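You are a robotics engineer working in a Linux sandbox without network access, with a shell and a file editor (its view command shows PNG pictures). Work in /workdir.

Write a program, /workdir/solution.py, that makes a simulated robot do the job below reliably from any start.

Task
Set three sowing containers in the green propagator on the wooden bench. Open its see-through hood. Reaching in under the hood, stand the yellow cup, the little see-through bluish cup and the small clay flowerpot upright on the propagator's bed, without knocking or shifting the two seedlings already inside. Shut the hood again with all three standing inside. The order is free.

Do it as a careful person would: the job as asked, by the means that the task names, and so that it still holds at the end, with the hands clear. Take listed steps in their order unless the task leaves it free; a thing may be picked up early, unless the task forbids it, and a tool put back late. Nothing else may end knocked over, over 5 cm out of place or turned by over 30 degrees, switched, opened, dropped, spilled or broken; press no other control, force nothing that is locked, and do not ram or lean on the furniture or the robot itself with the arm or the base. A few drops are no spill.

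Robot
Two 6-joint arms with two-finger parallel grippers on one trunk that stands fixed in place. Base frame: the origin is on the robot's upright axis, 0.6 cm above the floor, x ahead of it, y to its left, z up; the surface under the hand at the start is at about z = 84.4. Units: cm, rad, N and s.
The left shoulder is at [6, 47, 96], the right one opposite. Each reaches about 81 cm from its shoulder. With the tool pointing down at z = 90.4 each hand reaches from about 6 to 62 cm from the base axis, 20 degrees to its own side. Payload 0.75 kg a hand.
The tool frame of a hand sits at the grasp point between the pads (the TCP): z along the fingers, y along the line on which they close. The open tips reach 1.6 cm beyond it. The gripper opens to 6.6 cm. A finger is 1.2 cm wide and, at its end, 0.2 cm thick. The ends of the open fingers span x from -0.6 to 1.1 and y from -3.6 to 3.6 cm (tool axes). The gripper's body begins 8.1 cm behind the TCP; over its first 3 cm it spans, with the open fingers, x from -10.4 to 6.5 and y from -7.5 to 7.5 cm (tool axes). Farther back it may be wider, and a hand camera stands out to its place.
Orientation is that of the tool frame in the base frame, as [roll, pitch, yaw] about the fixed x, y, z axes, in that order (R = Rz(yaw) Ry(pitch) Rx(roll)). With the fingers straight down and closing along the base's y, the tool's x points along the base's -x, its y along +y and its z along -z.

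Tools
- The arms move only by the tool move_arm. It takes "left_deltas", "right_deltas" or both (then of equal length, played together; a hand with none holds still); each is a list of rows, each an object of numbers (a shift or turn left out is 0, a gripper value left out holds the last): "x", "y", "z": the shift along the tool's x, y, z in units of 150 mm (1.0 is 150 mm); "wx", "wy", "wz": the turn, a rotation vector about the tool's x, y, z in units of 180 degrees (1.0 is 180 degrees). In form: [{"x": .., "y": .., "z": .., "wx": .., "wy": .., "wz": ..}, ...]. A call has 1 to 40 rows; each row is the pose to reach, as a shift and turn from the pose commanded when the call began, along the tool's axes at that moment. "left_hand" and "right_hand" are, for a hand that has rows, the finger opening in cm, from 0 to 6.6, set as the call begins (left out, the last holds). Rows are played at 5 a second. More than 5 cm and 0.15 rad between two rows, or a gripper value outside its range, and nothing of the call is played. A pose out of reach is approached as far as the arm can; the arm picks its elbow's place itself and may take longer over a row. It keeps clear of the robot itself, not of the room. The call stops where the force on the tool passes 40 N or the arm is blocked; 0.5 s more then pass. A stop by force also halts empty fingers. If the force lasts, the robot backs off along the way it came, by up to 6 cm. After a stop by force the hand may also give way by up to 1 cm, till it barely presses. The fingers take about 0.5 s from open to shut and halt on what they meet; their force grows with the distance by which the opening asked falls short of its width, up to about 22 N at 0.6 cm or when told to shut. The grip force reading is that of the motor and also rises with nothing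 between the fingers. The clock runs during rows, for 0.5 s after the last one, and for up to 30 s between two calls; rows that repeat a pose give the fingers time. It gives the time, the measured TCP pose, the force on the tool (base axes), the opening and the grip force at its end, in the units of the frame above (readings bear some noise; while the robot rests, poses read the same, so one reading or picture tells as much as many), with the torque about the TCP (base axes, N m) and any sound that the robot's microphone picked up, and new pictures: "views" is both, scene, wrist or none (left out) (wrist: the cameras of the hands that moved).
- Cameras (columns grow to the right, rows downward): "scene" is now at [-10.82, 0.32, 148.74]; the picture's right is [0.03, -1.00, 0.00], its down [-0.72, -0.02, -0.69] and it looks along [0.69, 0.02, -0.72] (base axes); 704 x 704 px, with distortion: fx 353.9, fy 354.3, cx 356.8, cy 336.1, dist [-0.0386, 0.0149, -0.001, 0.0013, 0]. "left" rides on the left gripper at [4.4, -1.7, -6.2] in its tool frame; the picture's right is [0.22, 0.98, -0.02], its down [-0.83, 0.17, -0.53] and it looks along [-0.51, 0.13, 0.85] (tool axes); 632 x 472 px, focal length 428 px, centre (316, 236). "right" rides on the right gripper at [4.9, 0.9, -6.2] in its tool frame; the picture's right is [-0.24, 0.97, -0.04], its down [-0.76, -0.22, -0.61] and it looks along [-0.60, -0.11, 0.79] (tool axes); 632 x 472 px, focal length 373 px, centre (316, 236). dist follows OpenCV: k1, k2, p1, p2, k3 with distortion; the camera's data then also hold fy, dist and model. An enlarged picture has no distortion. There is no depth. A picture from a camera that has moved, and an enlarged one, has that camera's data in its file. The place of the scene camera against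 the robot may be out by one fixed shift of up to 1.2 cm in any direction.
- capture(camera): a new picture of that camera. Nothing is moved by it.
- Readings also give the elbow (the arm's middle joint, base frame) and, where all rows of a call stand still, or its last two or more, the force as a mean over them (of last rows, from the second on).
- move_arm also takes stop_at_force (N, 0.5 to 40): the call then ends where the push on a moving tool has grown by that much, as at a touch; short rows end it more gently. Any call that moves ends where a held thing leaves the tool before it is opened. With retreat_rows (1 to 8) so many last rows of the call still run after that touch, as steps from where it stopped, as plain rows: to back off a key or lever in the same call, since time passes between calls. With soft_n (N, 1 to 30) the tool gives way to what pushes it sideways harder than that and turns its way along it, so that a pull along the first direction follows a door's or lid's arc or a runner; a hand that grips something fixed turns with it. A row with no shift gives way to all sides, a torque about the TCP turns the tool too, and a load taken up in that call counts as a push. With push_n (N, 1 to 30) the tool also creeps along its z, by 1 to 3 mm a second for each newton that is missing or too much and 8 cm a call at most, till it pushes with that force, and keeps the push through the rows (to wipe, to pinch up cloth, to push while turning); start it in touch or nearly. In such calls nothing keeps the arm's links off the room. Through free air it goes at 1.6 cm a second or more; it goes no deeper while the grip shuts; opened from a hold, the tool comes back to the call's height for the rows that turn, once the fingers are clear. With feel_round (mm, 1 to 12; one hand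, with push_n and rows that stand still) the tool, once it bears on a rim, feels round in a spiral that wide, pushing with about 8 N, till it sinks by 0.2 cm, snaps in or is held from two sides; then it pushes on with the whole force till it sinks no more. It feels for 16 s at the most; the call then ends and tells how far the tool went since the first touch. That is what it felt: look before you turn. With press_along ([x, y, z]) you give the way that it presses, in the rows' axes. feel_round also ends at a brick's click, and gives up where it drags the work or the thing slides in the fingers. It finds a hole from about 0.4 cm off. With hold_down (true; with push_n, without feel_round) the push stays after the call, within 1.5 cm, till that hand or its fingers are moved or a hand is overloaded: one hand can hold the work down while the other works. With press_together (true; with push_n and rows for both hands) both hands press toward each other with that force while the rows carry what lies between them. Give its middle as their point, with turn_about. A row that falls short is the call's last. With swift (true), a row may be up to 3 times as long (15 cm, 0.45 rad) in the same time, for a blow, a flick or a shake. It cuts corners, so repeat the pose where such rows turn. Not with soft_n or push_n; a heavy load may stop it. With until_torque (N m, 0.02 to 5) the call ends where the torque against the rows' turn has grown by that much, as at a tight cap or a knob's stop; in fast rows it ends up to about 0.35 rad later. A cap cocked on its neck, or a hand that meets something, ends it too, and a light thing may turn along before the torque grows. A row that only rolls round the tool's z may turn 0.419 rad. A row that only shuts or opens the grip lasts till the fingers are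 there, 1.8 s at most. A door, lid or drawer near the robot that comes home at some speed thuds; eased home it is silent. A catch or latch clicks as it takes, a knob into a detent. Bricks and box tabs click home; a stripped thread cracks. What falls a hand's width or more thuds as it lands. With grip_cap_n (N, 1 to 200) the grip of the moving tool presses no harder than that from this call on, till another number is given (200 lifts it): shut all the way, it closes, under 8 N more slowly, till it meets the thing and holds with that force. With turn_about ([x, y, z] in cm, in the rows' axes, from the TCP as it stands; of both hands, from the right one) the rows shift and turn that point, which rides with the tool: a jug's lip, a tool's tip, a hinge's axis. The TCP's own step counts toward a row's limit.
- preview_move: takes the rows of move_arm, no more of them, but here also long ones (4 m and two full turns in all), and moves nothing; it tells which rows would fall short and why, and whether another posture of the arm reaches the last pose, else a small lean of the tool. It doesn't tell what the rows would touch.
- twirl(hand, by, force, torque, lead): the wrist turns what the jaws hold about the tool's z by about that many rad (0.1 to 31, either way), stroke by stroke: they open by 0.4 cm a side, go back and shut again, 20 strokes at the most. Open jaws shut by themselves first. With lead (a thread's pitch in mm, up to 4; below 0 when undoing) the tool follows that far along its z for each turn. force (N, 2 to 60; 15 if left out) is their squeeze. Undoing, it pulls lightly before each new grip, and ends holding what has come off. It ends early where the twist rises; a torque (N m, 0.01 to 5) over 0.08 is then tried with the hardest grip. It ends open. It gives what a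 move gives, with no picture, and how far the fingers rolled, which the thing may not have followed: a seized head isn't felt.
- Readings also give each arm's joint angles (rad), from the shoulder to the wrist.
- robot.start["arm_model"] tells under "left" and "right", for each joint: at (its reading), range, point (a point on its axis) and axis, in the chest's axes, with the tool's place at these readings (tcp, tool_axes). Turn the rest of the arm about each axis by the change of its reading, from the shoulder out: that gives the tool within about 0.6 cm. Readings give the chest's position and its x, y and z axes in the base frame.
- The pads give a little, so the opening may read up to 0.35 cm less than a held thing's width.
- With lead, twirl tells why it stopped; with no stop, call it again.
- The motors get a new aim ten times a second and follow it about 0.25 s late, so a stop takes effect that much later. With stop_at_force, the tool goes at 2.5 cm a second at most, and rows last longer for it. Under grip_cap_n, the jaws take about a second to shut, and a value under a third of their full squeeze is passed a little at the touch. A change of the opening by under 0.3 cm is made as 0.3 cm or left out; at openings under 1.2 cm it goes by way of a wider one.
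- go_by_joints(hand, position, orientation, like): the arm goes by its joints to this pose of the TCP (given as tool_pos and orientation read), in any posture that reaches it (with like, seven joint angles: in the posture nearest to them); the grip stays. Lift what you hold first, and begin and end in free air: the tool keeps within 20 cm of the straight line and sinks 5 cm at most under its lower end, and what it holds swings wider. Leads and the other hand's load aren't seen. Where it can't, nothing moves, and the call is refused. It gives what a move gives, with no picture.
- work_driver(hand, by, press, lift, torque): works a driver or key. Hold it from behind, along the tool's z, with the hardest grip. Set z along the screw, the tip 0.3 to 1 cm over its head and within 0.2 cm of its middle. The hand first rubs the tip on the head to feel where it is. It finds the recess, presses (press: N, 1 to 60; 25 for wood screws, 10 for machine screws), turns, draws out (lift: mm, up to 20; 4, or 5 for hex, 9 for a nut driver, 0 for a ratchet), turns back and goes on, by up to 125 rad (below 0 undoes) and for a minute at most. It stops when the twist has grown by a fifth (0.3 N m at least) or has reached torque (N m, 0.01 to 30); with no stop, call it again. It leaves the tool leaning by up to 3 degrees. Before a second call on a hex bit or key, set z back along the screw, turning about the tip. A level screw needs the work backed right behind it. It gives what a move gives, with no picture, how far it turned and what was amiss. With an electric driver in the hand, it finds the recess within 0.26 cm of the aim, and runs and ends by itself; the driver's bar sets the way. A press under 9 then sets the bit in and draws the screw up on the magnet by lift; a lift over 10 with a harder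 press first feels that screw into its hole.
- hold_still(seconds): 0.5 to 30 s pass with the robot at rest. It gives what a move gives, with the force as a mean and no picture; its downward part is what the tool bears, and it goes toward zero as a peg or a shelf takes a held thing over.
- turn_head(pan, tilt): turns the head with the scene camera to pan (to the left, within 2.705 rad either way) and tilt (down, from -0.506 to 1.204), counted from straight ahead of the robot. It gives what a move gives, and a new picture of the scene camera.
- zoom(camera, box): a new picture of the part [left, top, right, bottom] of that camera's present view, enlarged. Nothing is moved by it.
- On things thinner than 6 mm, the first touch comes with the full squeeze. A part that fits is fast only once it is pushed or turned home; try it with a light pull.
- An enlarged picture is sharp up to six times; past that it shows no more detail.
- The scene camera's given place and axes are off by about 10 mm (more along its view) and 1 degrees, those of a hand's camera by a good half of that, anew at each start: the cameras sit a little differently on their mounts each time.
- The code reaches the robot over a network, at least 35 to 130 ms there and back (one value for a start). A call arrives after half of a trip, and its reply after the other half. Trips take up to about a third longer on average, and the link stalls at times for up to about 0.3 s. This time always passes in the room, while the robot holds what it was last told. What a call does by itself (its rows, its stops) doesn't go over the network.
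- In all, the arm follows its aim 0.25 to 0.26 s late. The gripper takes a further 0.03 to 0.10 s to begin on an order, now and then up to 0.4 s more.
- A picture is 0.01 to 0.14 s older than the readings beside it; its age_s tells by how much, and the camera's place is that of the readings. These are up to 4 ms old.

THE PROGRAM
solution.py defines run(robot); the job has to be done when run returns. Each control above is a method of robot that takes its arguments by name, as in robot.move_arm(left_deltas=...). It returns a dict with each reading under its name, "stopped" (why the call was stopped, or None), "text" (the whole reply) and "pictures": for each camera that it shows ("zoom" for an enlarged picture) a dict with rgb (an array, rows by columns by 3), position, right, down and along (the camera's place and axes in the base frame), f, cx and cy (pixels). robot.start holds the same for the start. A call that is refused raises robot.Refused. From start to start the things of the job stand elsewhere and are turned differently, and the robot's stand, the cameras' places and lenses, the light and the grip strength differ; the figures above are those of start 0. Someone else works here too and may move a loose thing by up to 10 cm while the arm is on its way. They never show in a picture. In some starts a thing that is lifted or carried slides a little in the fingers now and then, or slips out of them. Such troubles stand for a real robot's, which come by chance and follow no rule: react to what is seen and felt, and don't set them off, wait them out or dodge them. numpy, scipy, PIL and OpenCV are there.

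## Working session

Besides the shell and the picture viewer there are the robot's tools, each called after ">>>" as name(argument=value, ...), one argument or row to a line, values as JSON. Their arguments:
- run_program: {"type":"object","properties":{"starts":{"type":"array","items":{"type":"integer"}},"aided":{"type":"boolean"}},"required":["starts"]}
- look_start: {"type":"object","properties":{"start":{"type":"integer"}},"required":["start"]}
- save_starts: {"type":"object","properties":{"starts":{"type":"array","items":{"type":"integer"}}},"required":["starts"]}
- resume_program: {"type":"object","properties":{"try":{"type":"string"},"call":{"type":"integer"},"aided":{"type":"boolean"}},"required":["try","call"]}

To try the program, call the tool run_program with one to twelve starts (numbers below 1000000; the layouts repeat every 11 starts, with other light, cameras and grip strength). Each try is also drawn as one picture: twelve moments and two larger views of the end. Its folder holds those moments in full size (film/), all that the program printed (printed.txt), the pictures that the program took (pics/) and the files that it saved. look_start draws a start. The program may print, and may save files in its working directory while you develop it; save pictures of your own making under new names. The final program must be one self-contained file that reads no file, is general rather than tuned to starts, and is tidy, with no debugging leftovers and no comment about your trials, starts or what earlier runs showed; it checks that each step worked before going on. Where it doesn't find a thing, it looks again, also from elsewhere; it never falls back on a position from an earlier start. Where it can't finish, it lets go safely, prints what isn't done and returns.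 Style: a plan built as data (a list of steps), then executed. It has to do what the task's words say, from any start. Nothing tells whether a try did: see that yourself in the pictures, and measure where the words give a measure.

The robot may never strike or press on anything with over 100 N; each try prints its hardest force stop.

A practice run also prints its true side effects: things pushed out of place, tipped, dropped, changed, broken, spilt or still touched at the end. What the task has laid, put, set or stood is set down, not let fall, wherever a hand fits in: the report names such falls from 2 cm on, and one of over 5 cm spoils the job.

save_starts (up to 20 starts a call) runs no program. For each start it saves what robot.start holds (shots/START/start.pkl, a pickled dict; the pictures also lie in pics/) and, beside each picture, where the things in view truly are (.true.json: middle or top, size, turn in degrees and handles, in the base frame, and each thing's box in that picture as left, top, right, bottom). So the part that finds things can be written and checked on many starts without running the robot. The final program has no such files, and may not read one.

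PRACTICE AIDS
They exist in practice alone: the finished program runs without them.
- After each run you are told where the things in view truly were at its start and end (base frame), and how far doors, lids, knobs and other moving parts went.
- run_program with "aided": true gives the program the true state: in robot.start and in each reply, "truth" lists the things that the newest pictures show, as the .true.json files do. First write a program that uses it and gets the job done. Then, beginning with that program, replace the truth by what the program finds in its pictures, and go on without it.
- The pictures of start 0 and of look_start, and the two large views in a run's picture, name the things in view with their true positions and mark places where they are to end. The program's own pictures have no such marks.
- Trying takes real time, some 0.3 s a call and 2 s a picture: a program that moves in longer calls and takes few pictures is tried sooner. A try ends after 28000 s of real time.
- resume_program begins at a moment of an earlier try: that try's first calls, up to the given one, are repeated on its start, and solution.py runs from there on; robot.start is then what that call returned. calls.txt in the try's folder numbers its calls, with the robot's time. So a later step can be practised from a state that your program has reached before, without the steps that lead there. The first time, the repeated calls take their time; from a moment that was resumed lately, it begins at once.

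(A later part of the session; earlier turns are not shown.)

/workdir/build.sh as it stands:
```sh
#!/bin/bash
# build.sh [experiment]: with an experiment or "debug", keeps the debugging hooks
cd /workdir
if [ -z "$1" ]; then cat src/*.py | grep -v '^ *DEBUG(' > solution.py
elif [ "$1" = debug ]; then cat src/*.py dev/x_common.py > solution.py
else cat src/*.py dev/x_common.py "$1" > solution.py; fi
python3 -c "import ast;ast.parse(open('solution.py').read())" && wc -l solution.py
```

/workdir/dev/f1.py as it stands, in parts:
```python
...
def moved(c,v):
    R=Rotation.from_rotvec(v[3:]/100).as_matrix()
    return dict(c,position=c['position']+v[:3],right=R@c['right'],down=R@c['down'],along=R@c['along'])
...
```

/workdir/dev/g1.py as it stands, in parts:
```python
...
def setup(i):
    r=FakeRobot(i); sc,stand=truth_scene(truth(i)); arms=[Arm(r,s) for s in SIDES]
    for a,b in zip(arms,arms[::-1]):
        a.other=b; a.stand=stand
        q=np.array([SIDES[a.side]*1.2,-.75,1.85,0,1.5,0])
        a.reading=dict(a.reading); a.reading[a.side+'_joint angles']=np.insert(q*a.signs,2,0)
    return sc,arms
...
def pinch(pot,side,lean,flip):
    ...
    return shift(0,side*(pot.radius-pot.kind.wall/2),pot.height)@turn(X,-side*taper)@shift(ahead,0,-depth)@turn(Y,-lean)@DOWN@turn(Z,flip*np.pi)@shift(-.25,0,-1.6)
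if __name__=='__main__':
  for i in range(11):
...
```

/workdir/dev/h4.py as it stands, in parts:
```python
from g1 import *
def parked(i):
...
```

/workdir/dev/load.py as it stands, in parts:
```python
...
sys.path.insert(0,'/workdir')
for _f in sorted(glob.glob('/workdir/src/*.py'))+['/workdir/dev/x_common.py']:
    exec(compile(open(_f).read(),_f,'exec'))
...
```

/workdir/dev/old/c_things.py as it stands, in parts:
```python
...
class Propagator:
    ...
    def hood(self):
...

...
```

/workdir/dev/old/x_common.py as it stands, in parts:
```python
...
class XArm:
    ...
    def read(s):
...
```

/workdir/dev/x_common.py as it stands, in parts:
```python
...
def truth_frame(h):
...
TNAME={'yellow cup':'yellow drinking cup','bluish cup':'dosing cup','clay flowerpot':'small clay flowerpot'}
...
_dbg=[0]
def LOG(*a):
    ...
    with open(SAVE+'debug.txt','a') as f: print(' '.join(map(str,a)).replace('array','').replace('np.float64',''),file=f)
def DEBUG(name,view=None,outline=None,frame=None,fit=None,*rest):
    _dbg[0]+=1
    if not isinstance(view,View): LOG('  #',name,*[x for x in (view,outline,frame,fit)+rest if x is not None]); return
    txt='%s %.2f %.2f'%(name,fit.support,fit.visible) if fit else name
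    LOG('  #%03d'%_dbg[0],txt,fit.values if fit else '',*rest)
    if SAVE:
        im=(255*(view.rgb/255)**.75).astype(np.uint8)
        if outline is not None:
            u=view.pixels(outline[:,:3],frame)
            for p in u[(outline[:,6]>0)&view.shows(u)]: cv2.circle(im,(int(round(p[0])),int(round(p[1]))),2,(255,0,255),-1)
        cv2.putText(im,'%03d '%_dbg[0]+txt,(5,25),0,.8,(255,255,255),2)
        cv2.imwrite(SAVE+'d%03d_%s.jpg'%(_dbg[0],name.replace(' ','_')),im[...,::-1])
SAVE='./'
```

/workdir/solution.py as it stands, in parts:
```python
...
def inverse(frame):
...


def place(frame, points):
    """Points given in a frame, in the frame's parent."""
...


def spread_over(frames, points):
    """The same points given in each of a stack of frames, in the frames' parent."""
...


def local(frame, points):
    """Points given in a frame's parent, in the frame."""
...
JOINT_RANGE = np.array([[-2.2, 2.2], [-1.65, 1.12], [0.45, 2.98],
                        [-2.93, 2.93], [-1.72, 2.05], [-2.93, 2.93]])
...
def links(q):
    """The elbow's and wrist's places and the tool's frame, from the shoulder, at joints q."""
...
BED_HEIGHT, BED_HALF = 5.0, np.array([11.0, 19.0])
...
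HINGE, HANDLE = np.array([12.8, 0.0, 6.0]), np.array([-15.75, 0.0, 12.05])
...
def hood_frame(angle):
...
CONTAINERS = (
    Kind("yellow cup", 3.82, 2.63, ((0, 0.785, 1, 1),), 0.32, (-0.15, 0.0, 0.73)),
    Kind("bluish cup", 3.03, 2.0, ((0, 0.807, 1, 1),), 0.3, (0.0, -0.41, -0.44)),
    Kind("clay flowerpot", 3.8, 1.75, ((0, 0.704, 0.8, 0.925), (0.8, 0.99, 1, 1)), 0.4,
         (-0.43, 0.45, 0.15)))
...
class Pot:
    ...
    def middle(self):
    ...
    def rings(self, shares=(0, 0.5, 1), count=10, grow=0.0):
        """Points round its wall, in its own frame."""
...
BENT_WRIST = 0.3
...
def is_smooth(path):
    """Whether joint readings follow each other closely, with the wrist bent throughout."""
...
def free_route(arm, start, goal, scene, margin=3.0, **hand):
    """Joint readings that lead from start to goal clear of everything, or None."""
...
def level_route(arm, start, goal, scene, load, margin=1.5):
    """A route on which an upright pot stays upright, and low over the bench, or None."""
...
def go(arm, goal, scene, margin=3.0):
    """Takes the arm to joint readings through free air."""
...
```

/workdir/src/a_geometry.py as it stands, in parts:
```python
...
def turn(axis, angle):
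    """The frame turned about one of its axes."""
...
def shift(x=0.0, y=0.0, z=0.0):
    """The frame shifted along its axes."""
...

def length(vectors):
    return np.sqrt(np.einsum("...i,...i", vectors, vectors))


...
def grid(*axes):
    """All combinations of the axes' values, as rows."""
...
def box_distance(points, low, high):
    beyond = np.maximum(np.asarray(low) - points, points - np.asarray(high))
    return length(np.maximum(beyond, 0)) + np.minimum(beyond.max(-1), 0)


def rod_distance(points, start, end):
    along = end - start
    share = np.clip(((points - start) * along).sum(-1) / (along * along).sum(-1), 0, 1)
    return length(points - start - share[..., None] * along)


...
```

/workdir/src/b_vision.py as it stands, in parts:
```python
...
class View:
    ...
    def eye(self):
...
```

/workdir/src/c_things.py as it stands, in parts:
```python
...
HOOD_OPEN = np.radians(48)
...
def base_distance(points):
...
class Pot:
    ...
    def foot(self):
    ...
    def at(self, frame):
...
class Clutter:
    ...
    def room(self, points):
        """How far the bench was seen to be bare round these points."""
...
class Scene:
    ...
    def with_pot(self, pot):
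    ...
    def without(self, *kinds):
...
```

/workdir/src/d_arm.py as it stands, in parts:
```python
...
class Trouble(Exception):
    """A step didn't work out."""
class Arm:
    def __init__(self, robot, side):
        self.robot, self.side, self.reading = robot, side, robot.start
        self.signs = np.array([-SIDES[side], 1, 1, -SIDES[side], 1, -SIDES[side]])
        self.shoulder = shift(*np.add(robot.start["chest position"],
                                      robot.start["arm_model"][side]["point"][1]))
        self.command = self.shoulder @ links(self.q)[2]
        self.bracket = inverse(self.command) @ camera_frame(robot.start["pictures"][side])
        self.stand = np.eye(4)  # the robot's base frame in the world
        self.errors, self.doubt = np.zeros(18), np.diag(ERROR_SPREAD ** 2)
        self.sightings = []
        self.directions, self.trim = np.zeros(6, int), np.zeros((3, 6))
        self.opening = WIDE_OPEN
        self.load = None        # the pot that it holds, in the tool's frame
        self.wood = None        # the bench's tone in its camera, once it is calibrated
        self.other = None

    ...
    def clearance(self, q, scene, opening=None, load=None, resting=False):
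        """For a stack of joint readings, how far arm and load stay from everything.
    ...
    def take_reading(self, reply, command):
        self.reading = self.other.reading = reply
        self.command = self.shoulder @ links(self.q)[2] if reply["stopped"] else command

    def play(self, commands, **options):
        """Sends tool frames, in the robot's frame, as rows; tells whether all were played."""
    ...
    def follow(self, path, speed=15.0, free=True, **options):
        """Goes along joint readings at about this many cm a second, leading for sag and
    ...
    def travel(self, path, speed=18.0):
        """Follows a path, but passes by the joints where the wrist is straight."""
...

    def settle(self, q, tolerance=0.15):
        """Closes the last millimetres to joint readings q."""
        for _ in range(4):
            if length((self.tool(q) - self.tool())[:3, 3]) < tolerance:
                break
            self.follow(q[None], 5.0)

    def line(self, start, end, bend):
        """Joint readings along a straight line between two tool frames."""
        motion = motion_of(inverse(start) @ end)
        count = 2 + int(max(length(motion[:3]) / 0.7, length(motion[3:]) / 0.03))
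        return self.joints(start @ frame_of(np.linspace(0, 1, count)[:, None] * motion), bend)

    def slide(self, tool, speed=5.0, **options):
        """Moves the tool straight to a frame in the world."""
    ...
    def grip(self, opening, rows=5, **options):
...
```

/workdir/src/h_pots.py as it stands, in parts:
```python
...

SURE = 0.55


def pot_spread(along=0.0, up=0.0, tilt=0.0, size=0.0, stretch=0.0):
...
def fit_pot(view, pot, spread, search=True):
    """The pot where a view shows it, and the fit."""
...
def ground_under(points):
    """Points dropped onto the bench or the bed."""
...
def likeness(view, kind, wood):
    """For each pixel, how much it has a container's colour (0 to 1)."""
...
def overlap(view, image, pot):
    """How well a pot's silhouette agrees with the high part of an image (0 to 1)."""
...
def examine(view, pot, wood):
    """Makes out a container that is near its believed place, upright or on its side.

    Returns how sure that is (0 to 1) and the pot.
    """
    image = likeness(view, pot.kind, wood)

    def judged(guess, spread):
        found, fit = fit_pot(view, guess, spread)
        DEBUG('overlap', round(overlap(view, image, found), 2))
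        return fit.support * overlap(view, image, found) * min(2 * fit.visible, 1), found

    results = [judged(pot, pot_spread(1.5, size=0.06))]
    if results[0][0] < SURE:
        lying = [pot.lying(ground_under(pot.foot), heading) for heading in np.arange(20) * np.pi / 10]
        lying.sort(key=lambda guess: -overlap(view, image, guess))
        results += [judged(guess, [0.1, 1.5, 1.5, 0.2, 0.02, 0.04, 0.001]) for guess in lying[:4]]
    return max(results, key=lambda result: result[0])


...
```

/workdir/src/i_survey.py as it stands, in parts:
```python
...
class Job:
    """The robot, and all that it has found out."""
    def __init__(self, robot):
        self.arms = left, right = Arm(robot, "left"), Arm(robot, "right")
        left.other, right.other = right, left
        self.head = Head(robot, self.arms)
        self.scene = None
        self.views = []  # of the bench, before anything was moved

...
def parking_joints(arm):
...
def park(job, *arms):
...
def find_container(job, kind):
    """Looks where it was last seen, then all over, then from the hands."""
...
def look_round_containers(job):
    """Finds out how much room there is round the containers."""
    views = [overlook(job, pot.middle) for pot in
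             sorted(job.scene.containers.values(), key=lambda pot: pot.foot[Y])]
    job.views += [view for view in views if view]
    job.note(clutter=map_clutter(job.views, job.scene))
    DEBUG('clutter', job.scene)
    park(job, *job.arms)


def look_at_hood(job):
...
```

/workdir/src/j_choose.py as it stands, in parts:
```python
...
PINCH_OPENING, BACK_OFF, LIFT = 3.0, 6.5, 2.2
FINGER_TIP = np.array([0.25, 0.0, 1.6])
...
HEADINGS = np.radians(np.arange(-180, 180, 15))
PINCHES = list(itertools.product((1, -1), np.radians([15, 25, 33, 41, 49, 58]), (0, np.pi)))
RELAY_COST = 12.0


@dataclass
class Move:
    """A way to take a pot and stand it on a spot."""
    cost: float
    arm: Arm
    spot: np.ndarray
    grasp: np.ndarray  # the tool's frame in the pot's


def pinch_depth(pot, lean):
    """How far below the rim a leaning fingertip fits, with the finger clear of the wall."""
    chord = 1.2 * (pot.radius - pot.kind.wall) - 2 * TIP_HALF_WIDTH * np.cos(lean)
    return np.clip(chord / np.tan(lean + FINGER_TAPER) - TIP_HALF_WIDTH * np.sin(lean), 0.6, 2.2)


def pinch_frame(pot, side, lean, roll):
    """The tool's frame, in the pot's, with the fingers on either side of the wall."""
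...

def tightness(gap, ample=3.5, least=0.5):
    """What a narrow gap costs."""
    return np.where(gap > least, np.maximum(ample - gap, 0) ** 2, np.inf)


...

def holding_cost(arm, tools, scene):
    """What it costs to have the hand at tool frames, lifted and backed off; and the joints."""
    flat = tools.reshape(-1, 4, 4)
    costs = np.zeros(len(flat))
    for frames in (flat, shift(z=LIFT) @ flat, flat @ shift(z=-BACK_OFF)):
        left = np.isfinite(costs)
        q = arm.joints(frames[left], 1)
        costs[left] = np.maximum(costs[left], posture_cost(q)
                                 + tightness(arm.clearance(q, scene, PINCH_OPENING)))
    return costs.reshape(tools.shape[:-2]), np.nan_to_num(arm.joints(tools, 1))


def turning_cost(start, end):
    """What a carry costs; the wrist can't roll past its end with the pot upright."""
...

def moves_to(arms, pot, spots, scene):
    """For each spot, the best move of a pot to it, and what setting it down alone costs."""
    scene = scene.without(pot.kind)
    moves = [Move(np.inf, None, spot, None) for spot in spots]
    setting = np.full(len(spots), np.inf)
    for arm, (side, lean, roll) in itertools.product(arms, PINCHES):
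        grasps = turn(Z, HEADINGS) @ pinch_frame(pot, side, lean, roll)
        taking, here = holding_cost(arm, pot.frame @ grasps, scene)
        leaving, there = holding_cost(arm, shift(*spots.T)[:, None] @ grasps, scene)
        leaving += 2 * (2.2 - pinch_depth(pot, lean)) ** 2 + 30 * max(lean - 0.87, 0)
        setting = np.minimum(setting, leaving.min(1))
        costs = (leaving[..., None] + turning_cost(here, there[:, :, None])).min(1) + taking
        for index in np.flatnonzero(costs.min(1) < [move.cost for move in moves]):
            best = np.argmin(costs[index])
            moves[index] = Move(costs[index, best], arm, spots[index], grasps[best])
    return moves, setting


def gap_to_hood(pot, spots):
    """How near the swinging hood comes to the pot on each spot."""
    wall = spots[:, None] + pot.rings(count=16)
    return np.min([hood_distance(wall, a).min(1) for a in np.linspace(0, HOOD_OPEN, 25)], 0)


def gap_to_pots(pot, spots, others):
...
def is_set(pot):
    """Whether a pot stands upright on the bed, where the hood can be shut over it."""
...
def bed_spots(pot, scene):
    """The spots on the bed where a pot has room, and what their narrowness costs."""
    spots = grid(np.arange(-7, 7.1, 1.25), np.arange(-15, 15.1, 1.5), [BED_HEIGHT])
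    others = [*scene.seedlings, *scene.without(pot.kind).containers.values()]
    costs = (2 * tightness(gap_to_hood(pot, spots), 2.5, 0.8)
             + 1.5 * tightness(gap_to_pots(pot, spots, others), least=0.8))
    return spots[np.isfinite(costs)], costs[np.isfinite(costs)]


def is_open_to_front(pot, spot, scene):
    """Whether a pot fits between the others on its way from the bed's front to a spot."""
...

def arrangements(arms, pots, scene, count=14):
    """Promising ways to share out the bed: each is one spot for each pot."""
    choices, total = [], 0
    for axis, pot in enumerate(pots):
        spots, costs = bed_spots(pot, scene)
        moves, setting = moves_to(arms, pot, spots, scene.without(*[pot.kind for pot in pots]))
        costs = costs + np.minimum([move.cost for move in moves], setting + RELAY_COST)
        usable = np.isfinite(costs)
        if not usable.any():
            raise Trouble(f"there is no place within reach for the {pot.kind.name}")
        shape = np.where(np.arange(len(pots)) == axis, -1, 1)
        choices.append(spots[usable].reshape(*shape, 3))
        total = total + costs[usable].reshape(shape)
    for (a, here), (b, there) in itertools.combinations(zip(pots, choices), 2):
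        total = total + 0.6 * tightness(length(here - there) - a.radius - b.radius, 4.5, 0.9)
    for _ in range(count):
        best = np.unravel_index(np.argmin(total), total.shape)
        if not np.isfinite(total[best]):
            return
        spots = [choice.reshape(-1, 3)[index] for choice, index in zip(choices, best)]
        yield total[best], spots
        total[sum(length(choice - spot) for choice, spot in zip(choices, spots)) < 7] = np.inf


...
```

```bash
cd /workdir && kill -- -$(cat /tmp/bash_jobs.1000/9a75cab498bd/pid); timeout 300 python3 -u -m cProfile -s cumtime dev/h4.py 0 2>&1 | sed 's/array//g' | head -45
```

```text
0 109s [([ 6.89, 15.51]), ([-7.54, -2.03])]
     clay f [  2.83 -31.02] r 11.7 [ 0.5 -9. ] lean 49 flip 1
     yellow [ -2.36 -51.83] RELAY 15.4 [-4.5  9. ]
         ['r 0.2 [-10. -68.] lean 33 flip 1', 'RELAY inf [-4.5  9. ]']
         ['r 0.2 [-10. -68.] lean 33 flip 1', 'RELAY inf [-4.5  9. ]']
     bluish [-12.26 -46.45] r 0.7 [ -7. -15.] lean 33 flip 1
         50485232 function calls (50467897 primitive calls) in 121.218 seconds

   Ordered by: cumulative time

   ncalls  tottime  percall  cumtime  percall filename:lineno(function)
    458/1    0.007    0.000  121.222  121.222 {built-in method builtins.exec}
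        1    0.000    0.000  121.222  121.222 h4.py:1(<module>)
      175    0.475    0.003  120.024    0.686 j_choose.py:70(moves_to)
    16800    1.105    0.000  114.420    0.007 j_choose.py:52(holding_cost)
        1    0.001    0.001  109.230  109.230 j_choose.py:150(choose_moves)
    50400    2.509    0.000   91.314    0.002 d_arm.py:94(clearance)
      336    0.005    0.000   90.755    0.270 j_choose.py:155(worked_out)
    26405    1.209    0.000   39.801    0.002 c_things.py:211(thing_distance)
    52810    2.217    0.000   23.910    0.000 d_arm.py:82(balls)
   158657    5.770    0.000   19.093    0.000 a_geometry.py:93(box_distance)
       15    0.008    0.001   18.473    1.232 j_choose.py:126(arrangements)
    67200    0.727    0.000   18.389    0.000 d_arm.py:65(joints)
   158430    9.486    0.000   17.551    0.000 a_geometry.py:98(rod_distance)
   793041   17.463    0.000   17.463    0.000 {method 'reduce' of 'numpy.ufunc' objects}
    26480    1.127    0.000   14.037    0.001 c_things.py:55(hood_distance)
    67200    4.293    0.000   11.999    0.000 a_geometry.py:138(joints_for)
   167057    0.146    0.000   11.816    0.000 {method 'max' of 'numpy.nd' objects}
   167057    0.088    0.000   11.670    0.000 _methods.py:41(_amax)
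        2    0.000    0.000   11.257    5.628 j_choose.py:183(choose_relay)
    52812    1.743    0.000   11.198    0.000 a_geometry.py:129(links)
   398870    2.200    0.000   11.084    0.000 a_geometry.py:29(shift)
   537759    3.821    0.000   10.330    0.000 a_geometry.py:18(turn)
    26405    0.529    0.000    8.761    0.000 c_things.py:184(distance)
   510018    2.408    0.000    8.340    0.000 a_geometry.py:70(length)
   104414    3.339    0.000    7.667    0.000 c_things.py:133(distance)
   120010    0.620    0.000    6.485    0.000 d_arm.py:53(root)
    26405    0.214    0.000    6.417    0.000 c_things.py:63(handle_distance)
   936629    3.060    0.000    6.195    0.000 _shape_base_impl.py:1211(tile)
   120012    2.318    0.000    5.865    0.000 a_geometry.py:37(frame_of)
   510018    0.308    0.000    5.475    0.000 einsumfunc.py:1057(einsum)
   510018    5.168    0.000    5.168    0.000 {built-in method numpy._core._multi_umath.c_einsum}
    26407    0.533    0.000    5.128    0.000 c_things.py:180(look_up)
   316860    0.205    0.000    4.311    0.000 {method 'sum' of 'numpy.nd' objects}
    52885    0.559    0.000    4.151    0.000 c_things.py:25(hood_frame)
```

```bash
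cd /workdir && python3 - <<'EOF'
s=open('src/a_geometry.py').read()
s=s.replace('''    return length(np.maximum(beyond, 0)) + np.minimum(beyond.max(-1), 0)
''','''    most = np.maximum(np.maximum(beyond[..., X], beyond[..., Y]), beyond[..., Z])
    return length(np.maximum(beyond, 0)) + np.minimum(most, 0)
''')
s=s.replace('''    along = end - start
    share = np.clip(((points - start) * along).sum(-1) / (along * along).sum(-1), 0, 1)
    return length(points - start - share[..., None] * along)
''','''    along, offsets = end - start, points - start
    share = np.clip(dot(offsets, along) / dot(along, along), 0, 1)
    return length(offsets - share[..., None] * along)
''')
s=s.replace('''def length(vectors):
    return np.sqrt(np.einsum("...i,...i", vectors, vectors))
''','''def dot(a, b):
    return np.einsum("...i,...i", a, b)


def length(vectors):
    return np.sqrt(dot(vectors, vectors))
''')
open('src/a_geometry.py','w').write(s)

s=open('src/j_choose.py').read()
a=s.index('@dataclass\nclass Move'); b=s.index('def pinch_depth')
s=s[:a]+'''@dataclass
class Move:
    """A way to take a pot and stand it on a spot."""
    cost: float
    spot: np.ndarray
    arm: Arm = None
    grasp: np.ndarray = None  # the tool's frame in the pot's
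    stopover: object = None   # a move that has to bring the pot within reach first


'''+s[b:]
a=s.index('def moves_to'); b=s.index('def gap_to_hood')
s=s[:a]+'''def moves_to(arms, pot, spots, scene, stopovers=()):
    """For each spot, the best move of a pot to it: straight, or by way of a stopover."""
    scene = scene.without(pot.kind)
    grasps = turn(Z, HEADINGS) @ np.array([pinch_frame(pot, *pinch) for pinch in PINCHES])[:, None]
    leans = np.array(PINCHES)[:, 1:2]
    weakness = 2 * (2.2 - pinch_depth(pot, leans)) ** 2 + 30 * np.maximum(leans - 0.87, 0)
    moves = [Move(np.inf, spot) for spot in spots]
    for arm in arms:
        leaving = None
        for stopover in (None, *stopovers):
            start = shift(*stopover.spot) if stopover else pot.frame
            taking, here = holding_cost(arm, start @ grasps, scene)
            taking += weakness + (STOPOVER_COST + stopover.cost if stopover else 0)
            if not np.isfinite(taking).any():
                continue
            if leaving is None:
                leaving, there = holding_cost(arm, shift(*spots.T)[:, None, None] @ grasps, scene)
            for index in np.flatnonzero(np.isfinite(leaving).any((1, 2))):
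                costs = taking + (leaving[index, :, :, None]
                                  + turning_cost(here[:, None], there[index, :, :, None])).min(1)
                best = np.unravel_index(np.argmin(costs), costs.shape)
                if costs[best] < moves[index].cost:
                    moves[index] = Move(costs[best], spots[index], arm, grasps[best], stopover)
    return moves


def stopovers_for(arms, pot, now, then):
    """For each arm, the move that stands the pot now where that arm takes it best then."""
    spots = grid(np.arange(-14, 24, 4), np.arange(-81, 50, 4), [0])
    others = now.without(pot.kind).containers.values()
    spots = spots[(now.clutter.room(spots) > pot.radius + 2.5)
                  & (base_distance(spots) > pot.radius + 3) & (gap_to_pots(pot, spots, others) > 4)]
    moves = moves_to(arms, pot, spots, now)
    grasps = np.array([pinch_frame(pot, *pinch) for pinch in PINCHES if pinch[1] > 0.5])
    tools = shift(*spots.T)[:, None, None] @ turn(Z, HEADINGS) @ grasps[:, None]
    found = []
    for arm in arms:
        taking = holding_cost(arm, tools, then.without(pot.kind))[0].min(2)
        costs = (np.minimum(taking, 20).mean(1) + taking.min(1) + 0.05 * length(spots)
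                 + [move.cost for move in moves])
        if np.isfinite(costs).any():
            found.append(moves[np.argmin(costs)])
    return found


'''+s[b:]
a=s.index('def arrangements')
s=s[:a]+'''def arrangements(pots, choices):
    """One move of its choices for each pot, with their cost: the best unlike sets first."""
    shapes = np.where(np.eye(len(pots)), -1, 1)
    spots = [np.reshape([move.spot for move in moves], (*shape, 3))
             for moves, shape in zip(choices, shapes)]
    total = sum(np.reshape([move.cost for move in moves], shape)
                for moves, shape in zip(choices, shapes))
    for (a, here), (b, there) in itertools.combinations(zip(pots, spots), 2):
        total = total + tightness(length(here - there) - a.radius - b.radius, least=0.9)
    while np.isfinite(total).any():
        best = np.unravel_index(np.argmin(total), total.shape)
        moves = [moves[index] for moves, index in zip(choices, best)]
        yield total[best], moves
        total[sum(length(these - move.spot) for these, move in zip(spots, moves)) < 6] = np.inf


def best_order(arms, pots, spots, scene, stopovers):
    """The cost of the best order for pots with given spots, and their moves in that order."""
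    def worked_out(order):
        state = scene
        for done, index in enumerate(order):
            pot, spot = pots[index], spots[index]
            key = index, frozenset(order[:done])
            if key not in known:
                known[key], = moves_to(arms, pot, spot[None], state, stopovers[index])
                known[key].cost += 0 if is_open_to_front(pot, spot, state) else 50
            yield pot, known[key]
            state = state.with_pot(pot.at(shift(*spot)))

    def cost(moves):
        return sum(move.cost + 0.02 * rank * move.spot[X] for rank, (_, move) in enumerate(moves))

    known = {}
    best = min((list(worked_out(order)) for order in itertools.permutations(range(len(pots)))),
               key=cost)
    return cost(best), best


def choose_moves(arms, pots, scene):
    """The pots in the best order, each with its move to the bed."""
    stopovers = [stopovers_for(arms, pot, scene, scene) for pot in pots]
    emptied, choices, narrowness = scene.without(*[pot.kind for pot in pots]), [], {}
    for pot, its_stopovers in zip(pots, stopovers):
        spots, costs = bed_spots(pot, scene)
        moves = moves_to(arms, pot, spots, emptied, its_stopovers)
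        for move, cost in zip(moves, costs):
            narrowness[id(move)] = move.cost
            move.cost += cost
        choices.append([move for move in moves if np.isfinite(move.cost)])
        if not choices[-1]:
            raise Trouble(f"the {pot.kind.name} can't be brought to a free place on the bed")
    best, lowest = None, np.inf
    for rough_cost, moves in itertools.islice(arrangements(pots, choices), 20):
        if rough_cost > lowest - 1:
            break
        cost, ordered = best_order(arms, pots, [move.spot for move in moves], scene, stopovers)
        cost += rough_cost - sum(narrowness[id(move)] for move in moves)
        DEBUG('arrangement', round(rough_cost, 1), round(cost, 1))
        if cost < lowest:
            best, lowest = ordered, cost
    if best is None:
        raise Trouble("the containers don't all fit where the hands reach")
    return best


'''
s=s.replace('RELAY_COST = 12.0','STOPOVER_COST = 8.0')
open('src/j_choose.py','w').write(s)
EOF
cat > dev/h4.py <<'EOF'
from g1 import *
def parked(i):
    sc,arms=setup(i)
    for a in arms: a.reading[a.side+'_joint angles']=np.insert(parking_joints(a)*a.signs,2,0)
    return sc,arms
if __name__=='__main__':
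  for i in map(int,sys.argv[1:]):
    sc,arms=parked(i); op=replace(sc,hood_angle=HOOD_OPEN); t0=time.time()
    try: M=choose_moves(arms,list(sc.containers.values()),op)
    except Trouble as e: print(i,e); continue
    print(i,'%.0fs'%(time.time()-t0),[p.foot[:2] for p in sc.seedlings])
    for p,m in M: print('    ',p.kind.name[:6],p.foot[:2],desc(m))
EOF
cat >> dev/x_common.py <<'EOF'
def desc(m):
    if m.arm is None: return 'NONE'
    return '%s %.1f %s lean %.0f flip %d'%(m.arm.side[0],m.cost,m.spot[:2],np.degrees(np.arccos(-m.grasp[2,2])),m.grasp[2,0]>0)+(' via ('+desc(m.stopover)+')' if m.stopover else '')
EOF
export OMP_NUM_THREADS=1 OPENBLAS_NUM_THREADS=1
(timeout 500 python3 -u dev/h4.py 0 1 2 3 4 5 > /tmp/a.txt 2>&1 & timeout 500 python3 -u dev/h4.py 6 7 8 9 10 > /tmp/b.txt 2>&1; wait); cat /tmp/a.txt /tmp/b.txt | sed 's/array//g'
```

```text
0 27s [([ 6.89, 15.51]), ([-7.54, -2.03])]
     clay f [  2.83 -31.02] r 11.7 [ 0.5 -9. ] lean 49 flip 1
     yellow [ -2.36 -51.83] l 12.2 [-4.5  9. ] lean 49 flip 1 via (r 0.2 [-10. -29.] lean 33 flip 1)
     bluish [-12.26 -46.45] r 0.7 [ -7. -15.] lean 33 flip 1
1 45s [([-3.46, 16.02]), ([-2.98,  4.37])]
     bluish [ -1.12 -26.19] l 13.4 [  1.75 -10.5 ] lean 49 flip 1
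     yellow [ 19.75 -42.37] l 2.4 [-5.75 -4.5 ] lean 41 flip 0
     clay f [ 32.64 -25.33] l 18.2 [ -5.75 -15.  ] lean 58 flip 1
2 33s [([5.66, 2.18]), ([-7.04,  2.35])]
     bluish [-13.26 -25.06] l 3.7 [-7. 15.] lean 41 flip 1
     clay f [  0.92 -35.21] r 0.8 [ -5.75 -15.  ] lean 41 flip 1
     yellow [  1.65 -48.6 ] r 7.7 [-3.25 -6.  ] lean 49 flip 0
3 21s [([-1.34, 10.85]), ([ 1.56, -0.21])]
     yellow [ 16.13 -34.64] l 4.9 [ -4.5 -15. ] lean 49 flip 0
     bluish [ -0.91 -24.01] l 2.3 [-7.  3.] lean 33 flip 1
     clay f [ 21.37 -22.61] l 18.1 [-5.75 -6.  ] lean 58 flip 1
4 32s [([ 4.88, 10.39]), ([-7.08,  1.51])]
     yellow [  8.77 -39.59] l 7.8 [-3.25 -7.5 ] lean 49 flip 0
     clay f [ 30.27 -26.53] l 8.0 [-5.75 13.5 ] lean 49 flip 0
     bluish [  0.8 -25.3] l 1.3 [ -7. -15.] lean 33 flip 1
5 33s [([ 7.8, 16.1]), ([6.2, 5.8])]
     clay f [  0.1 -41.8] l 10.2 [-4.5  7.5] lean 41 flip 1 via (r 0.2 [-14. -33.] lean 25 flip 1)
     bluish [ -9.7 -45.6] r 1.6 [ -5.75 -15.  ] lean 33 flip 1
     yellow [  5.6 -54.5] r 5.2 [-4.5 -4.5] lean 49 flip 0
6 20s [([-4.18,  7.54]), ([ 6.28, -4.33])]
     bluish [-14.73 -30.82] l 1.5 [-7. 15.] lean 26 flip 1
     clay f [ 11.89 -49.  ] l 9.2 [-5.75 -3.  ] lean 41 flip 1 via (r 0.1 [ -2. -33.] lean 33 flip 1)
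     yellow [-15.03 -57.46] l 5.6 [ -4.5 -13.5] lean 49 flip 0
7 27s [([ 1.42, 11.13]), ([ 1.45, -2.95])]
     yellow [-14.48 -59.52] r 4.2 [ -4.5 -13.5] lean 49 flip 0
     clay f [  4.85 -33.06] r 11.0 [-5.75  4.5 ] lean 58 flip 0
     bluish [-13.26 -27.5 ] l 3.6 [-7. 15.] lean 33 flip 1
8 21s [([-6.43,  6.77]), ([ 7.55, -4.42])]
     yellow [-13.3  -41.42] l 4.4 [-4.5 -3. ] lean 49 flip 0
     bluish [ -6.03 -28.86] l 3.1 [-7. 15.] lean 33 flip 1
     clay f [  6.76 -36.62] r 4.3 [ -5.75 -13.5 ] lean 49 flip 1
9 27s [([-5.27, 15.64]), ([ 7.62, 10.24])]
     bluish [  3.78 -25.99] l 2.1 [-7.  -4.5] lean 26 flip 1
     yellow [  6.48 -58.52] l 12.3 [ -4.5 -13.5] lean 49 flip 0 via (r 0.2 [-10. -41.] lean 33 flip 1)
     clay f [ 14.22 -35.36] l 2.3 [-4.5  4.5] lean 41 flip 1
10 24s [([-5.38, 15.36]), ([-3.83, -1.57])]
     yellow [  6.88 -43.52] l 15.6 [-2.   7.5] lean 58 flip 0
     clay f [ 17.23 -25.32] l 19.5 [  1.75 -12.  ] lean 58 flip 1
     bluish [-13.16 -38.76] l 0.7 [ -7. -15.] lean 26 flip 1
```

```bash
cd /workdir && python3 - <<'EOF'
s=open('src/j_choose.py').read()
a=s.index('def tightness'); b=s.index('def holding_cost')
s=s[:a]+'''def tightness(gap):
    """What a narrow gap costs."""
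    return np.where(gap > 0.5, 7 / np.clip(gap, 0.5, 5) ** 2, np.inf)


def posture_cost(q):
    """What it costs to come near a straight wrist or a joint's end."""
    spare = np.minimum(q - JOINT_RANGE[:, 0], JOINT_RANGE[:, 1] - q).min(-1)
    spare = np.minimum(spare - 0.04, q[..., 4] - BENT_WRIST)
    return np.where(spare > 0, 40 * np.maximum(0.25 - spare, 0) ** 2, np.inf)


'''+s[b:]
s=s.replace('''    costs = (2 * tightness(gap_to_hood(pot, spots), 2.5, 0.8)
             + 1.5 * tightness(gap_to_pots(pot, spots, others), least=0.8))
''','''    costs = (tightness(gap_to_hood(pot, spots) - 0.3)
             + tightness(gap_to_pots(pot, spots, others) - 0.4))
''')
s=s.replace("tightness(length(here - there) - a.radius - b.radius, least=0.9)","tightness(length(here - there) - a.radius - b.radius - 0.4)")
s=s.replace("30 * np.maximum(leans - 0.87, 0)","60 * np.maximum(leans - 0.87, 0)").replace('STOPOVER_COST = 8.0','STOPOVER_COST = 7.0')
open('src/j_choose.py','w').write(s)
EOF
cat > src/k_act.py <<'EOF'
# --------------------------------------------------------------------------------------
# Steps that act
# --------------------------------------------------------------------------------------

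FORK_OPENING, FORK_HOLD, FORK_BACK_OFF = 3.5, 1.5, 5.0
HOOD_SHUT_WITHIN, HOOD_OPEN_WITHIN = np.radians(1.2), np.radians(2.5)
HOOD_SHUT = 0.0


def hood_is_at(scene, angle):
    return abs(scene.hood_angle - angle) < (HOOD_OPEN_WITHIN if angle else HOOD_SHUT_WITHIN)


def choose_swing(job, angles):
    """The arm and tool frames that best carry the handle loosely between the fingers."""
    bar = spread_over(hood_frame(angles), HANDLE[None])[:, 0]
    options = []
    for arm, low, high, heading, roll in itertools.product(
            job.ready_arms, np.radians([15, 30, 42]), np.radians([35, 50, 60]),
            np.radians(np.arange(-30, 31, 10)), (np.pi / 2, -np.pi / 2)):
        tools = (shift(*bar.T) @ turn(Y, np.interp(angles, [0, HOOD_OPEN], [low, high]))
                 @ turn(Z, heading) @ turn(Y, np.pi / 2) @ turn(Z, roll) @ shift(x=-FINGER_TIP[X]))
        q, backed_off = arm.joints(tools, 1), arm.joints(tools @ shift(z=-FORK_BACK_OFF), 1)
        cost = posture_cost(np.vstack([q, backed_off[[0, -1]]])).max()
        if np.isfinite(cost) and is_smooth(q):
            gap = min(arm.clearance(backed_off[[i]], replace(job.scene, hood_angle=angles[i]),
                                    FORK_OPENING)[0] for i in (0, len(q) // 2, -1))
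            cost += tightness(gap) + 4 * abs(heading) + 2 * (abs(low - 0.5) + abs(high - 0.85))
            options.append((cost, arm, tools))
    cost, arm, tools = min(options, key=lambda option: option[0], default=(np.inf, None, None))
    if not np.isfinite(cost):
        raise Trouble("the hood's handle is out of reach")
    return arm, tools


def swing_hood(job, angle):
    """Opens or shuts the hood by its handle, and checks where it has got to."""
    on_bed = [pot for pot in job.scene.containers.values() if pot.middle[Z] > BED_HEIGHT
              and base_distance(pot.middle * [1, 1, 0]) <= 0]
    if angle < job.scene.hood_angle and not all(map(is_set, on_bed)):
        raise Trouble("a container is in the hood's way")
    overshoot = 0.0 if angle else -np.radians(1.2)
    arm, tools = choose_swing(job, np.linspace(job.scene.hood_angle, angle + overshoot, 25))
    park(job, arm.other)
    arm.opening = FORK_OPENING
    go(arm, arm.joints(tools[0] @ shift(z=-FORK_BACK_OFF), 1), job.scene)
    arm.settle(tools[0] @ shift(z=-FORK_BACK_OFF))
    arm.engaged = True
    arm.slide(tools[0])
    arm.grip(FORK_HOLD)
    path = arm.joints(tools, 1)
    if not (arm.follow(path[:-3], 6.0, free=False) and arm.follow(path[-3:], 2.0, free=False)):
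        raise Trouble(f"the hood jammed: {arm.reading['stopped']}")
    DEBUG('swung', arm.reading[arm.side + '_wrist_force'], arm.reading['text'][-150:] if 'sound' in arm.reading['text'] else '')
    job.note(hood_angle=angle)
    arm.grip(FORK_OPENING)
    arm.slide(tools[-1] @ shift(z=-FORK_BACK_OFF))
    arm.engaged = False
    park(job, arm)
    look_at_hood(job)
    if not hood_is_at(job.scene, angle):
        raise Trouble(f"the hood stands at {np.degrees(job.scene.hood_angle):.0f} degrees")


def look_from_hand(arm, pot, spread):
    """The pot where the hand's camera shows it near its believed place, or None."""
    view = arm.view()
    found, fit = fit_pot(view, pot, spread)
    agreement = overlap(view, likeness(view, pot.kind, arm.wood), found)
    DEBUG('from hand', found, round(fit.support, 2), round(agreement, 2))
    return found if fit.support > 0.4 and agreement > 0.5 else None


def reach_for(job, arm, kind, spot):
    """Brings the open hand before a container, following it if it has been moved.

    Returns the grasp to take.
    """
    for _ in range(5):
        pot = job.scene.containers[kind]
        move, = moves_to([arm], pot, spot[None], job.scene)
        DEBUG('move', desc(move))
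        if move.arm is None:
            raise Trouble(f"the {arm.side} hand can't take the {kind.name} where it is")
        arm.opening = PINCH_OPENING
        ready = move.grasp @ shift(z=-BACK_OFF)
        go(arm, arm.joints(pot.frame @ ready, 1), job.scene)
        arm.settle(pot.frame @ ready)
        seen = look_from_hand(arm, pot, pot_spread(0.6, 0.2) if pot.tilt < 1 else LYING_SPREAD / 2)
        if seen is None:
            DEBUG('lost')
            park(job, arm)
            for each in CONTAINERS:
                if each == kind or not is_set(job.scene.containers[each]):
                    find_container(job, each)
            continue
        job.scene = job.scene.with_pot(seen)
        if length(seen.middle - pot.middle) < 1.0:
            arm.settle(seen.frame @ ready)
            return move.grasp
    raise Trouble(f"the {kind.name} isn't where it seemed to be")


def check_load(arm):
    """Measures how the pot lies in the fingers."""
    held = look_from_hand(arm, arm.load.at(arm.tool() @ arm.load.frame), pot_spread(0.4, 0.3, 0.09))
    if held is None:
        name, arm.load = arm.load.kind.name, None
        raise Trouble(f"the {name} isn't in the fingers")
    arm.load = held.at(inverse(arm.tool()) @ held.frame)


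def pick_up(job, arm, kind, spot):
    park(job, arm.other)
    grasp = reach_for(job, arm, kind, spot)
    pot = job.scene.containers[kind]
    arm.engaged = True
    arm.slide(pot.frame @ grasp)
    arm.settle(pot.frame @ grasp)
    arm.grip(0.0, 7)
    DEBUG('gripped', pot, arm.width)
    arm.load = pot.at(inverse(arm.tool()) @ pot.frame)
    arm.slide(shift(z=LIFT) @ pot.frame @ grasp, 4.0)
    check_load(arm)
    DEBUG('lifted', arm.width)


def carry_route(arm, spot, scene):
    """The way on which the held pot comes to hang upright just over a spot."""
    frames = shift(*spot) @ turn(Z, np.radians(np.arange(-180, 180, 7.5)))
    tools = frames @ inverse(arm.load.frame)
    costs, joints = holding_cost(arm, tools, scene)
    costs += turning_cost(arm.q, joints)
    DEBUG('carry costs', np.sort(costs)[:4])
    upright = arm.load.at(arm.tool() @ arm.load.frame).tilt < 0.6
    for margin in (1.5, 0.8):
        for index in [i for i in np.argsort(costs)[:3] if np.isfinite(costs[i])]:
            goal = arm.joints(shift(z=LIFT) @ tools[index], 1)
            route = (level_route(arm, arm.q, goal, scene, arm.load, margin) if upright
                     else free_route(arm, arm.q, goal, scene, 2 * margin, load=arm.load))
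            if route is not None:
                return route
    raise Trouble(f"there is no way to its place for the {arm.load.kind.name}")


def carry(job, arm, kind, spot):
    scene = job.scene.without(kind)
    route = carry_route(arm, spot, scene)
    DEBUG('route', arm.side, (arm.tool(route) @ arm.load.frame)[::len(route) // 8 + 1, :3, 3].round(0).tolist())
    arm.travel(route, 9.0)
    check_load(arm)


def set_down(job, arm, kind, spot):
    """Stands the held pot on the spot under it, lets go, and checks how it stands."""
    hanging = arm.tool() @ arm.load.frame
    pot = arm.load.at(shift(*spot) @ turn(Z, np.arctan2(hanging[Y, X], hanging[X, X])))
    tool = pot.frame @ inverse(arm.load.frame)
    arm.settle(shift(z=LIFT / 2) @ tool)
    arm.slide(shift(z=-0.1) @ tool, 2.5, free=False)
    DEBUG('lowered', pot, (arm.tool() - tool)[:3, 3])
    arm.load, job.scene = None, job.scene.with_pot(pot)
    arm.grip(PINCH_OPENING / 2)
    arm.grip(PINCH_OPENING)
    DEBUG('released', pot)
    arm.slide(tool @ shift(z=-BACK_OFF))
    arm.engaged = False
    seen = look_from_hand(arm, pot, pot_spread(0.6, 0.15))
    if seen is None:
        raise Trouble(f"the {kind.name} doesn't stand where it was set down")
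    job.scene = job.scene.with_pot(seen)
    if spot[Z] > 0 and not is_set(seen):
        raise Trouble(f"the {kind.name} doesn't stand well on the bed")


def let_go(job):
    """Stands down what a hand holds, opens it and draws it back."""
    for arm in [arm for arm in job.arms if arm.engaged]:
        if arm.load:
            pot = arm.load.at(arm.tool() @ arm.load.frame)
            wall = place(pot.frame, pot.rings())
            drop = shift(z=-max((wall - ground_under(wall))[:, Z].min(), 0))
            arm.load, job.scene = None, job.scene.with_pot(pot.at(drop @ pot.frame))
            arm.slide(drop @ arm.tool(), 2.5, free=False, stop_at_force=20)
        arm.engaged = False
        arm.grip(FORK_OPENING)
        arm.slide(arm.tool() @ shift(z=-FORK_BACK_OFF), free=False)


EOF
cat > src/l_run.py <<'EOF'
# --------------------------------------------------------------------------------------
# The plan
# --------------------------------------------------------------------------------------

ATTEMPTS = 10


class Step:
    """One thing to do: what it is called, and the action with its arguments."""

    def __init__(self, title, action, *arguments):
        self.title, self.action, self.arguments = title, action, arguments


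def looking_steps(job):
    return [Step("take the hands clear", park, *job.arms),
            Step("look at the hood", look_at_hood),
            *[Step(f"find the {kind.name}", find_container, kind) for kind in CONTAINERS]]


def survey_plan(job):
    """What is left of getting to know the bench."""
    plan = []
    if not job.scene:
        plan += [Step("swing the arms aside", swing_arms_aside),
                 Step("find the propagator", locate_propagator)]
    if not (job.scene and job.scene.seedlings):
        plan += [Step("calibrate the arms and find the seedlings", calibrate_arms)]
    return plan + looking_steps(job) + [Step("look round the containers", look_round_containers)]


def hood_steps(scene, angle):
    title = "open the hood" if angle else "shut the hood"
    return [] if hood_is_at(scene, angle) else [Step(title, swing_hood, angle)]


def moving_steps(kind, move):
    where = "the bed" if move.spot[Z] else "a handier place on the bench"
    return (moving_steps(kind, move.stopover) if move.stopover else []) + [
        Step(f"pick up the {kind.name}", pick_up, move.arm, kind, move.spot),
        Step(f"carry it to {where}", carry, move.arm, kind, move.spot),
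        Step("stand it there", set_down, move.arm, kind, move.spot)]


def work_plan(job):
    """What is left of the job, as things were last seen."""
    scene, arms, plan = job.scene, job.ready_arms, []
    kinds = [kind for kind in CONTAINERS if not is_set(scene.containers[kind])]
    if kinds:
        open_angle = scene.hood_angle if hood_is_at(scene, HOOD_OPEN) else HOOD_OPEN - 0.01
        for kind in kinds:
            move = rescue_move(arms, scene.containers[kind], replace(scene, hood_angle=open_angle))
            if move:
                plan += hood_steps(scene, HOOD_SHUT) + moving_steps(kind, move)
                scene = replace(scene, hood_angle=HOOD_SHUT)
                scene = scene.with_pot(scene.containers[kind].at(shift(*move.spot)))
        plan += hood_steps(scene, HOOD_OPEN)
        scene = replace(scene, hood_angle=open_angle)
        for pot, move in choose_moves(arms, [scene.containers[kind] for kind in kinds], scene):
            DEBUG('planned', pot.kind.name, desc(move))
            plan += moving_steps(pot.kind, move)
    return plan + hood_steps(scene, HOOD_SHUT)


def execute(job, plan):
    for step in plan:
        DEBUG('STEP', step.title, job)
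        try:
            step.action(job, *step.arguments)
        except (Trouble, job.head.robot.Refused) as trouble:
            raise Trouble(f"Couldn't {step.title}: {trouble}.") from trouble


def left_undone(job):
    pots = job.scene.containers if job.scene else {}
    undone = [f"the {kind.name} isn't standing on the bed" for kind in CONTAINERS
              if kind not in pots or not is_set(pots[kind])]
    if job.scene and not hood_is_at(job.scene, HOOD_SHUT):
        undone.append("the hood isn't shut")
    return undone


def run(robot):
    job = Job(robot)
    for _ in range(ATTEMPTS):
        try:
            execute(job, looking_steps(job) if job.surveyed else survey_plan(job))
            execute(job, work_plan(job))
            break
        except Trouble as trouble:
            print(trouble)
            DEBUG('TROUBLE', trouble)
            try:
                execute(job, [Step("let go", let_go)])
            except Trouble as further:
                print(further)
    undone = left_undone(job)
    print(f"Not done: {'; '.join(undone)}." if undone else "All three stand under the shut hood.")
EOF
python3 - <<'EOF'
s=open('/workdir/src/j_choose.py').read()
s=s.replace('''def gap_to_hood''','''def rescue_move(arms, pot, opened):
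    """The move that fetches a pot forward while the hood is shut, if the open one bars it."""
    def cheapest(now):
        return min(stopovers_for(arms, pot, now, opened), key=lambda move: move.cost,
                   default=Move(np.inf, None))

    if pot.middle[X] < 0 or not 0 < base_distance(pot.middle * [1, 1, 0]) < 25:
        return None
    move = cheapest(replace(opened, hood_angle=0.0))
    return move if move.cost + 2 * STOPOVER_COST < cheapest(opened).cost else None


def gap_to_hood''')
open('/workdir/src/j_choose.py','w').write(s)
s=open('/workdir/src/i_survey.py').read()
s=s.replace('''        self.scene = None
''','''        self.scene, self.surveyed = None, False
''').replace('''    DEBUG('clutter', job.scene)
''','''    DEBUG('clutter', job.scene)
    job.surveyed = True
''')
open('/workdir/src/i_survey.py','w').write(s)
s=open('/workdir/src/d_arm.py').read()
s=s.replace('''        self.wood = None ''','''        self.engaged = False    # whether the fingers are round a pot's wall or the handle
        self.wood = None ''')
a=s.index('    def settle'); b=s.index('    def line')
s=s[:a]+'''    def settle(self, tool, tolerance=0.15):
        """Closes the last millimetres to a frame in the world."""
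        for _ in range(4):
            if length((tool - self.tool())[:3, 3]) < tolerance:
                break
            self.slide(tool)

'''+s[b:]
s=s.replace('''        self.command = self.shoulder @ links(self.q)[2] if reply["stopped"] else command
''','''        self.command = self.shoulder @ links(self.q)[2] if reply["stopped"] else command
        DEBUG('STOPPED', reply["stopped"], reply["text"]) if reply["stopped"] else 0
''')
open('/workdir/src/d_arm.py','w').write(s)
s=open('/workdir/src/h_pots.py').read()
s=s.replace("[0.1, 1.5, 1.5, 0.2, 0.02, 0.04, 0.001]","LYING_SPREAD").replace("SURE = 0.55\n","SURE = 0.55\nLYING_SPREAD = np.array([0.1, 1.5, 1.5, 0.2, 0.02, 0.04, 0.001])\n")
open('/workdir/src/h_pots.py','w').write(s)
s=open('/workdir/dev/x_common.py').read()
a=s.index('def DEBUG'); b=s.index("    txt='%s")
s=s[:a]+'''TRUTH={}; T0=time.time()
def vs_truth(pot):
    t=TRUTH.get(TNAME[pot.kind.name]); s='%s mid %s tilt %.0f'%(pot.kind.name[:6],pot.middle,np.degrees(pot.tilt))
    if t is None or 'F' not in TRUTH: return s
    return s+' | true-est %s tilt %s dr %.2f%s'%(local(TRUTH['F'],t['centre'])-pot.middle,t.get('tilt',0),t['size'][0]/2-pot.radius,'' if t['n']==TRUTH['n'] else ' (old)')
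def clutter_image(c,sc):
    H=np.where(c.filled.any(2),(c.filled*np.arange(1,33)).max(2)*1.5,0); L=np.where(c.filled.any(2),c.filled.argmax(2)*1.5,0)
    im=np.dstack([H*5,L*10,c.bare*120]).clip(0,255).astype(np.uint8); im=cv2.resize(im,None,fx=5,fy=5,interpolation=0)
    P=lambda p:(int((p[1]+150)/1.5*5+2),int((p[0]+30)/1.5*5+2))
    cv2.rectangle(im,P((-13,-21)),P((13,21)),(255,255,255),1)
    for p in list(sc.containers.values())+list(sc.seedlings): cv2.circle(im,P(p.foot),int(p.radius/1.5*5),(255,255,255),1)
    return im[::-1,::-1].copy()
class Spy:
    def __init__(s,r):
        s.r=r; s.start=r.start; s.Refused=r.Refused; TRUTH['n']=0; s.note(r.start,'start')
        if 'propagator hood' in TRUTH: TRUTH['F']=truth_frame(TRUTH['propagator hood'])
    def note(s,reply,what):
        TRUTH['n']+=1; TRUTH['time']=reply.get('time',TRUTH.get('time'))
        for t in reply.get('truth') or []:
            o=TRUTH.get(t['name']); job=TRUTH.get('job')
            if o and 'centre' in t and 'hood' not in t['name'] and length(np.subtract(o['centre'],t['centre']))>.25 and job and not any(a.load and TNAME[a.load.kind.name]==t['name'] for a in job.arms):
                LOG('  !! call',TRUTH['n']-1,what,t['name'],'moved',local(TRUTH['F'],o['centre']),'->',local(TRUTH['F'],t['centre']),t.get('tilt',''),'tools',*[a.tool()[:3,3] for a in job.arms])
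            TRUTH[t['name']]=dict(t,n=TRUTH['n'])
    def __getattr__(s,k):
        def f(**kw): reply=getattr(s.r,k)(**kw); s.note(reply,k); return reply
        return f
_run=run
def run(robot): _run(Spy(robot)); LOG('END',TRUTH['time'],round(time.time()-T0))
def DEBUG(name,view=None,outline=None,frame=None,fit=None,*rest):
    if view is Ellipsis or SAVE is None: return
    if name=='STEP': TRUTH['job']=outline; LOG('STEP',view,'| call',TRUTH['n']-1,'t',TRUTH['time'],'real',round(time.time()-T0)); return
    if name=='hood': outline=TRUTH.get('propagator hood',{}).get('now')
    if name=='seedlings' and 'F' in TRUTH: outline=[local(TRUTH['F'],TRUTH[n+' seedling']['centre'])[:2] for n in ('basil','mint') if n+' seedling' in TRUTH]
    if isinstance(view,Scene): cv2.imwrite(SAVE+'clutter.png',clutter_image(view.clutter,view)[...,::-1]); return
    if isinstance(view,Pot): view=vs_truth(view)
    if not isinstance(view,View): LOG('  #',name,*[x for x in (view,outline,frame,fit)+rest if x is not None]); return
    _dbg[0]+=1
'''+s[b:]
open('/workdir/dev/x_common.py','w').write(s)
EOF
./build.sh debug; python3 -m pyflakes solution.py 2>/dev/null | head
```

```text
2105 solution.py
```

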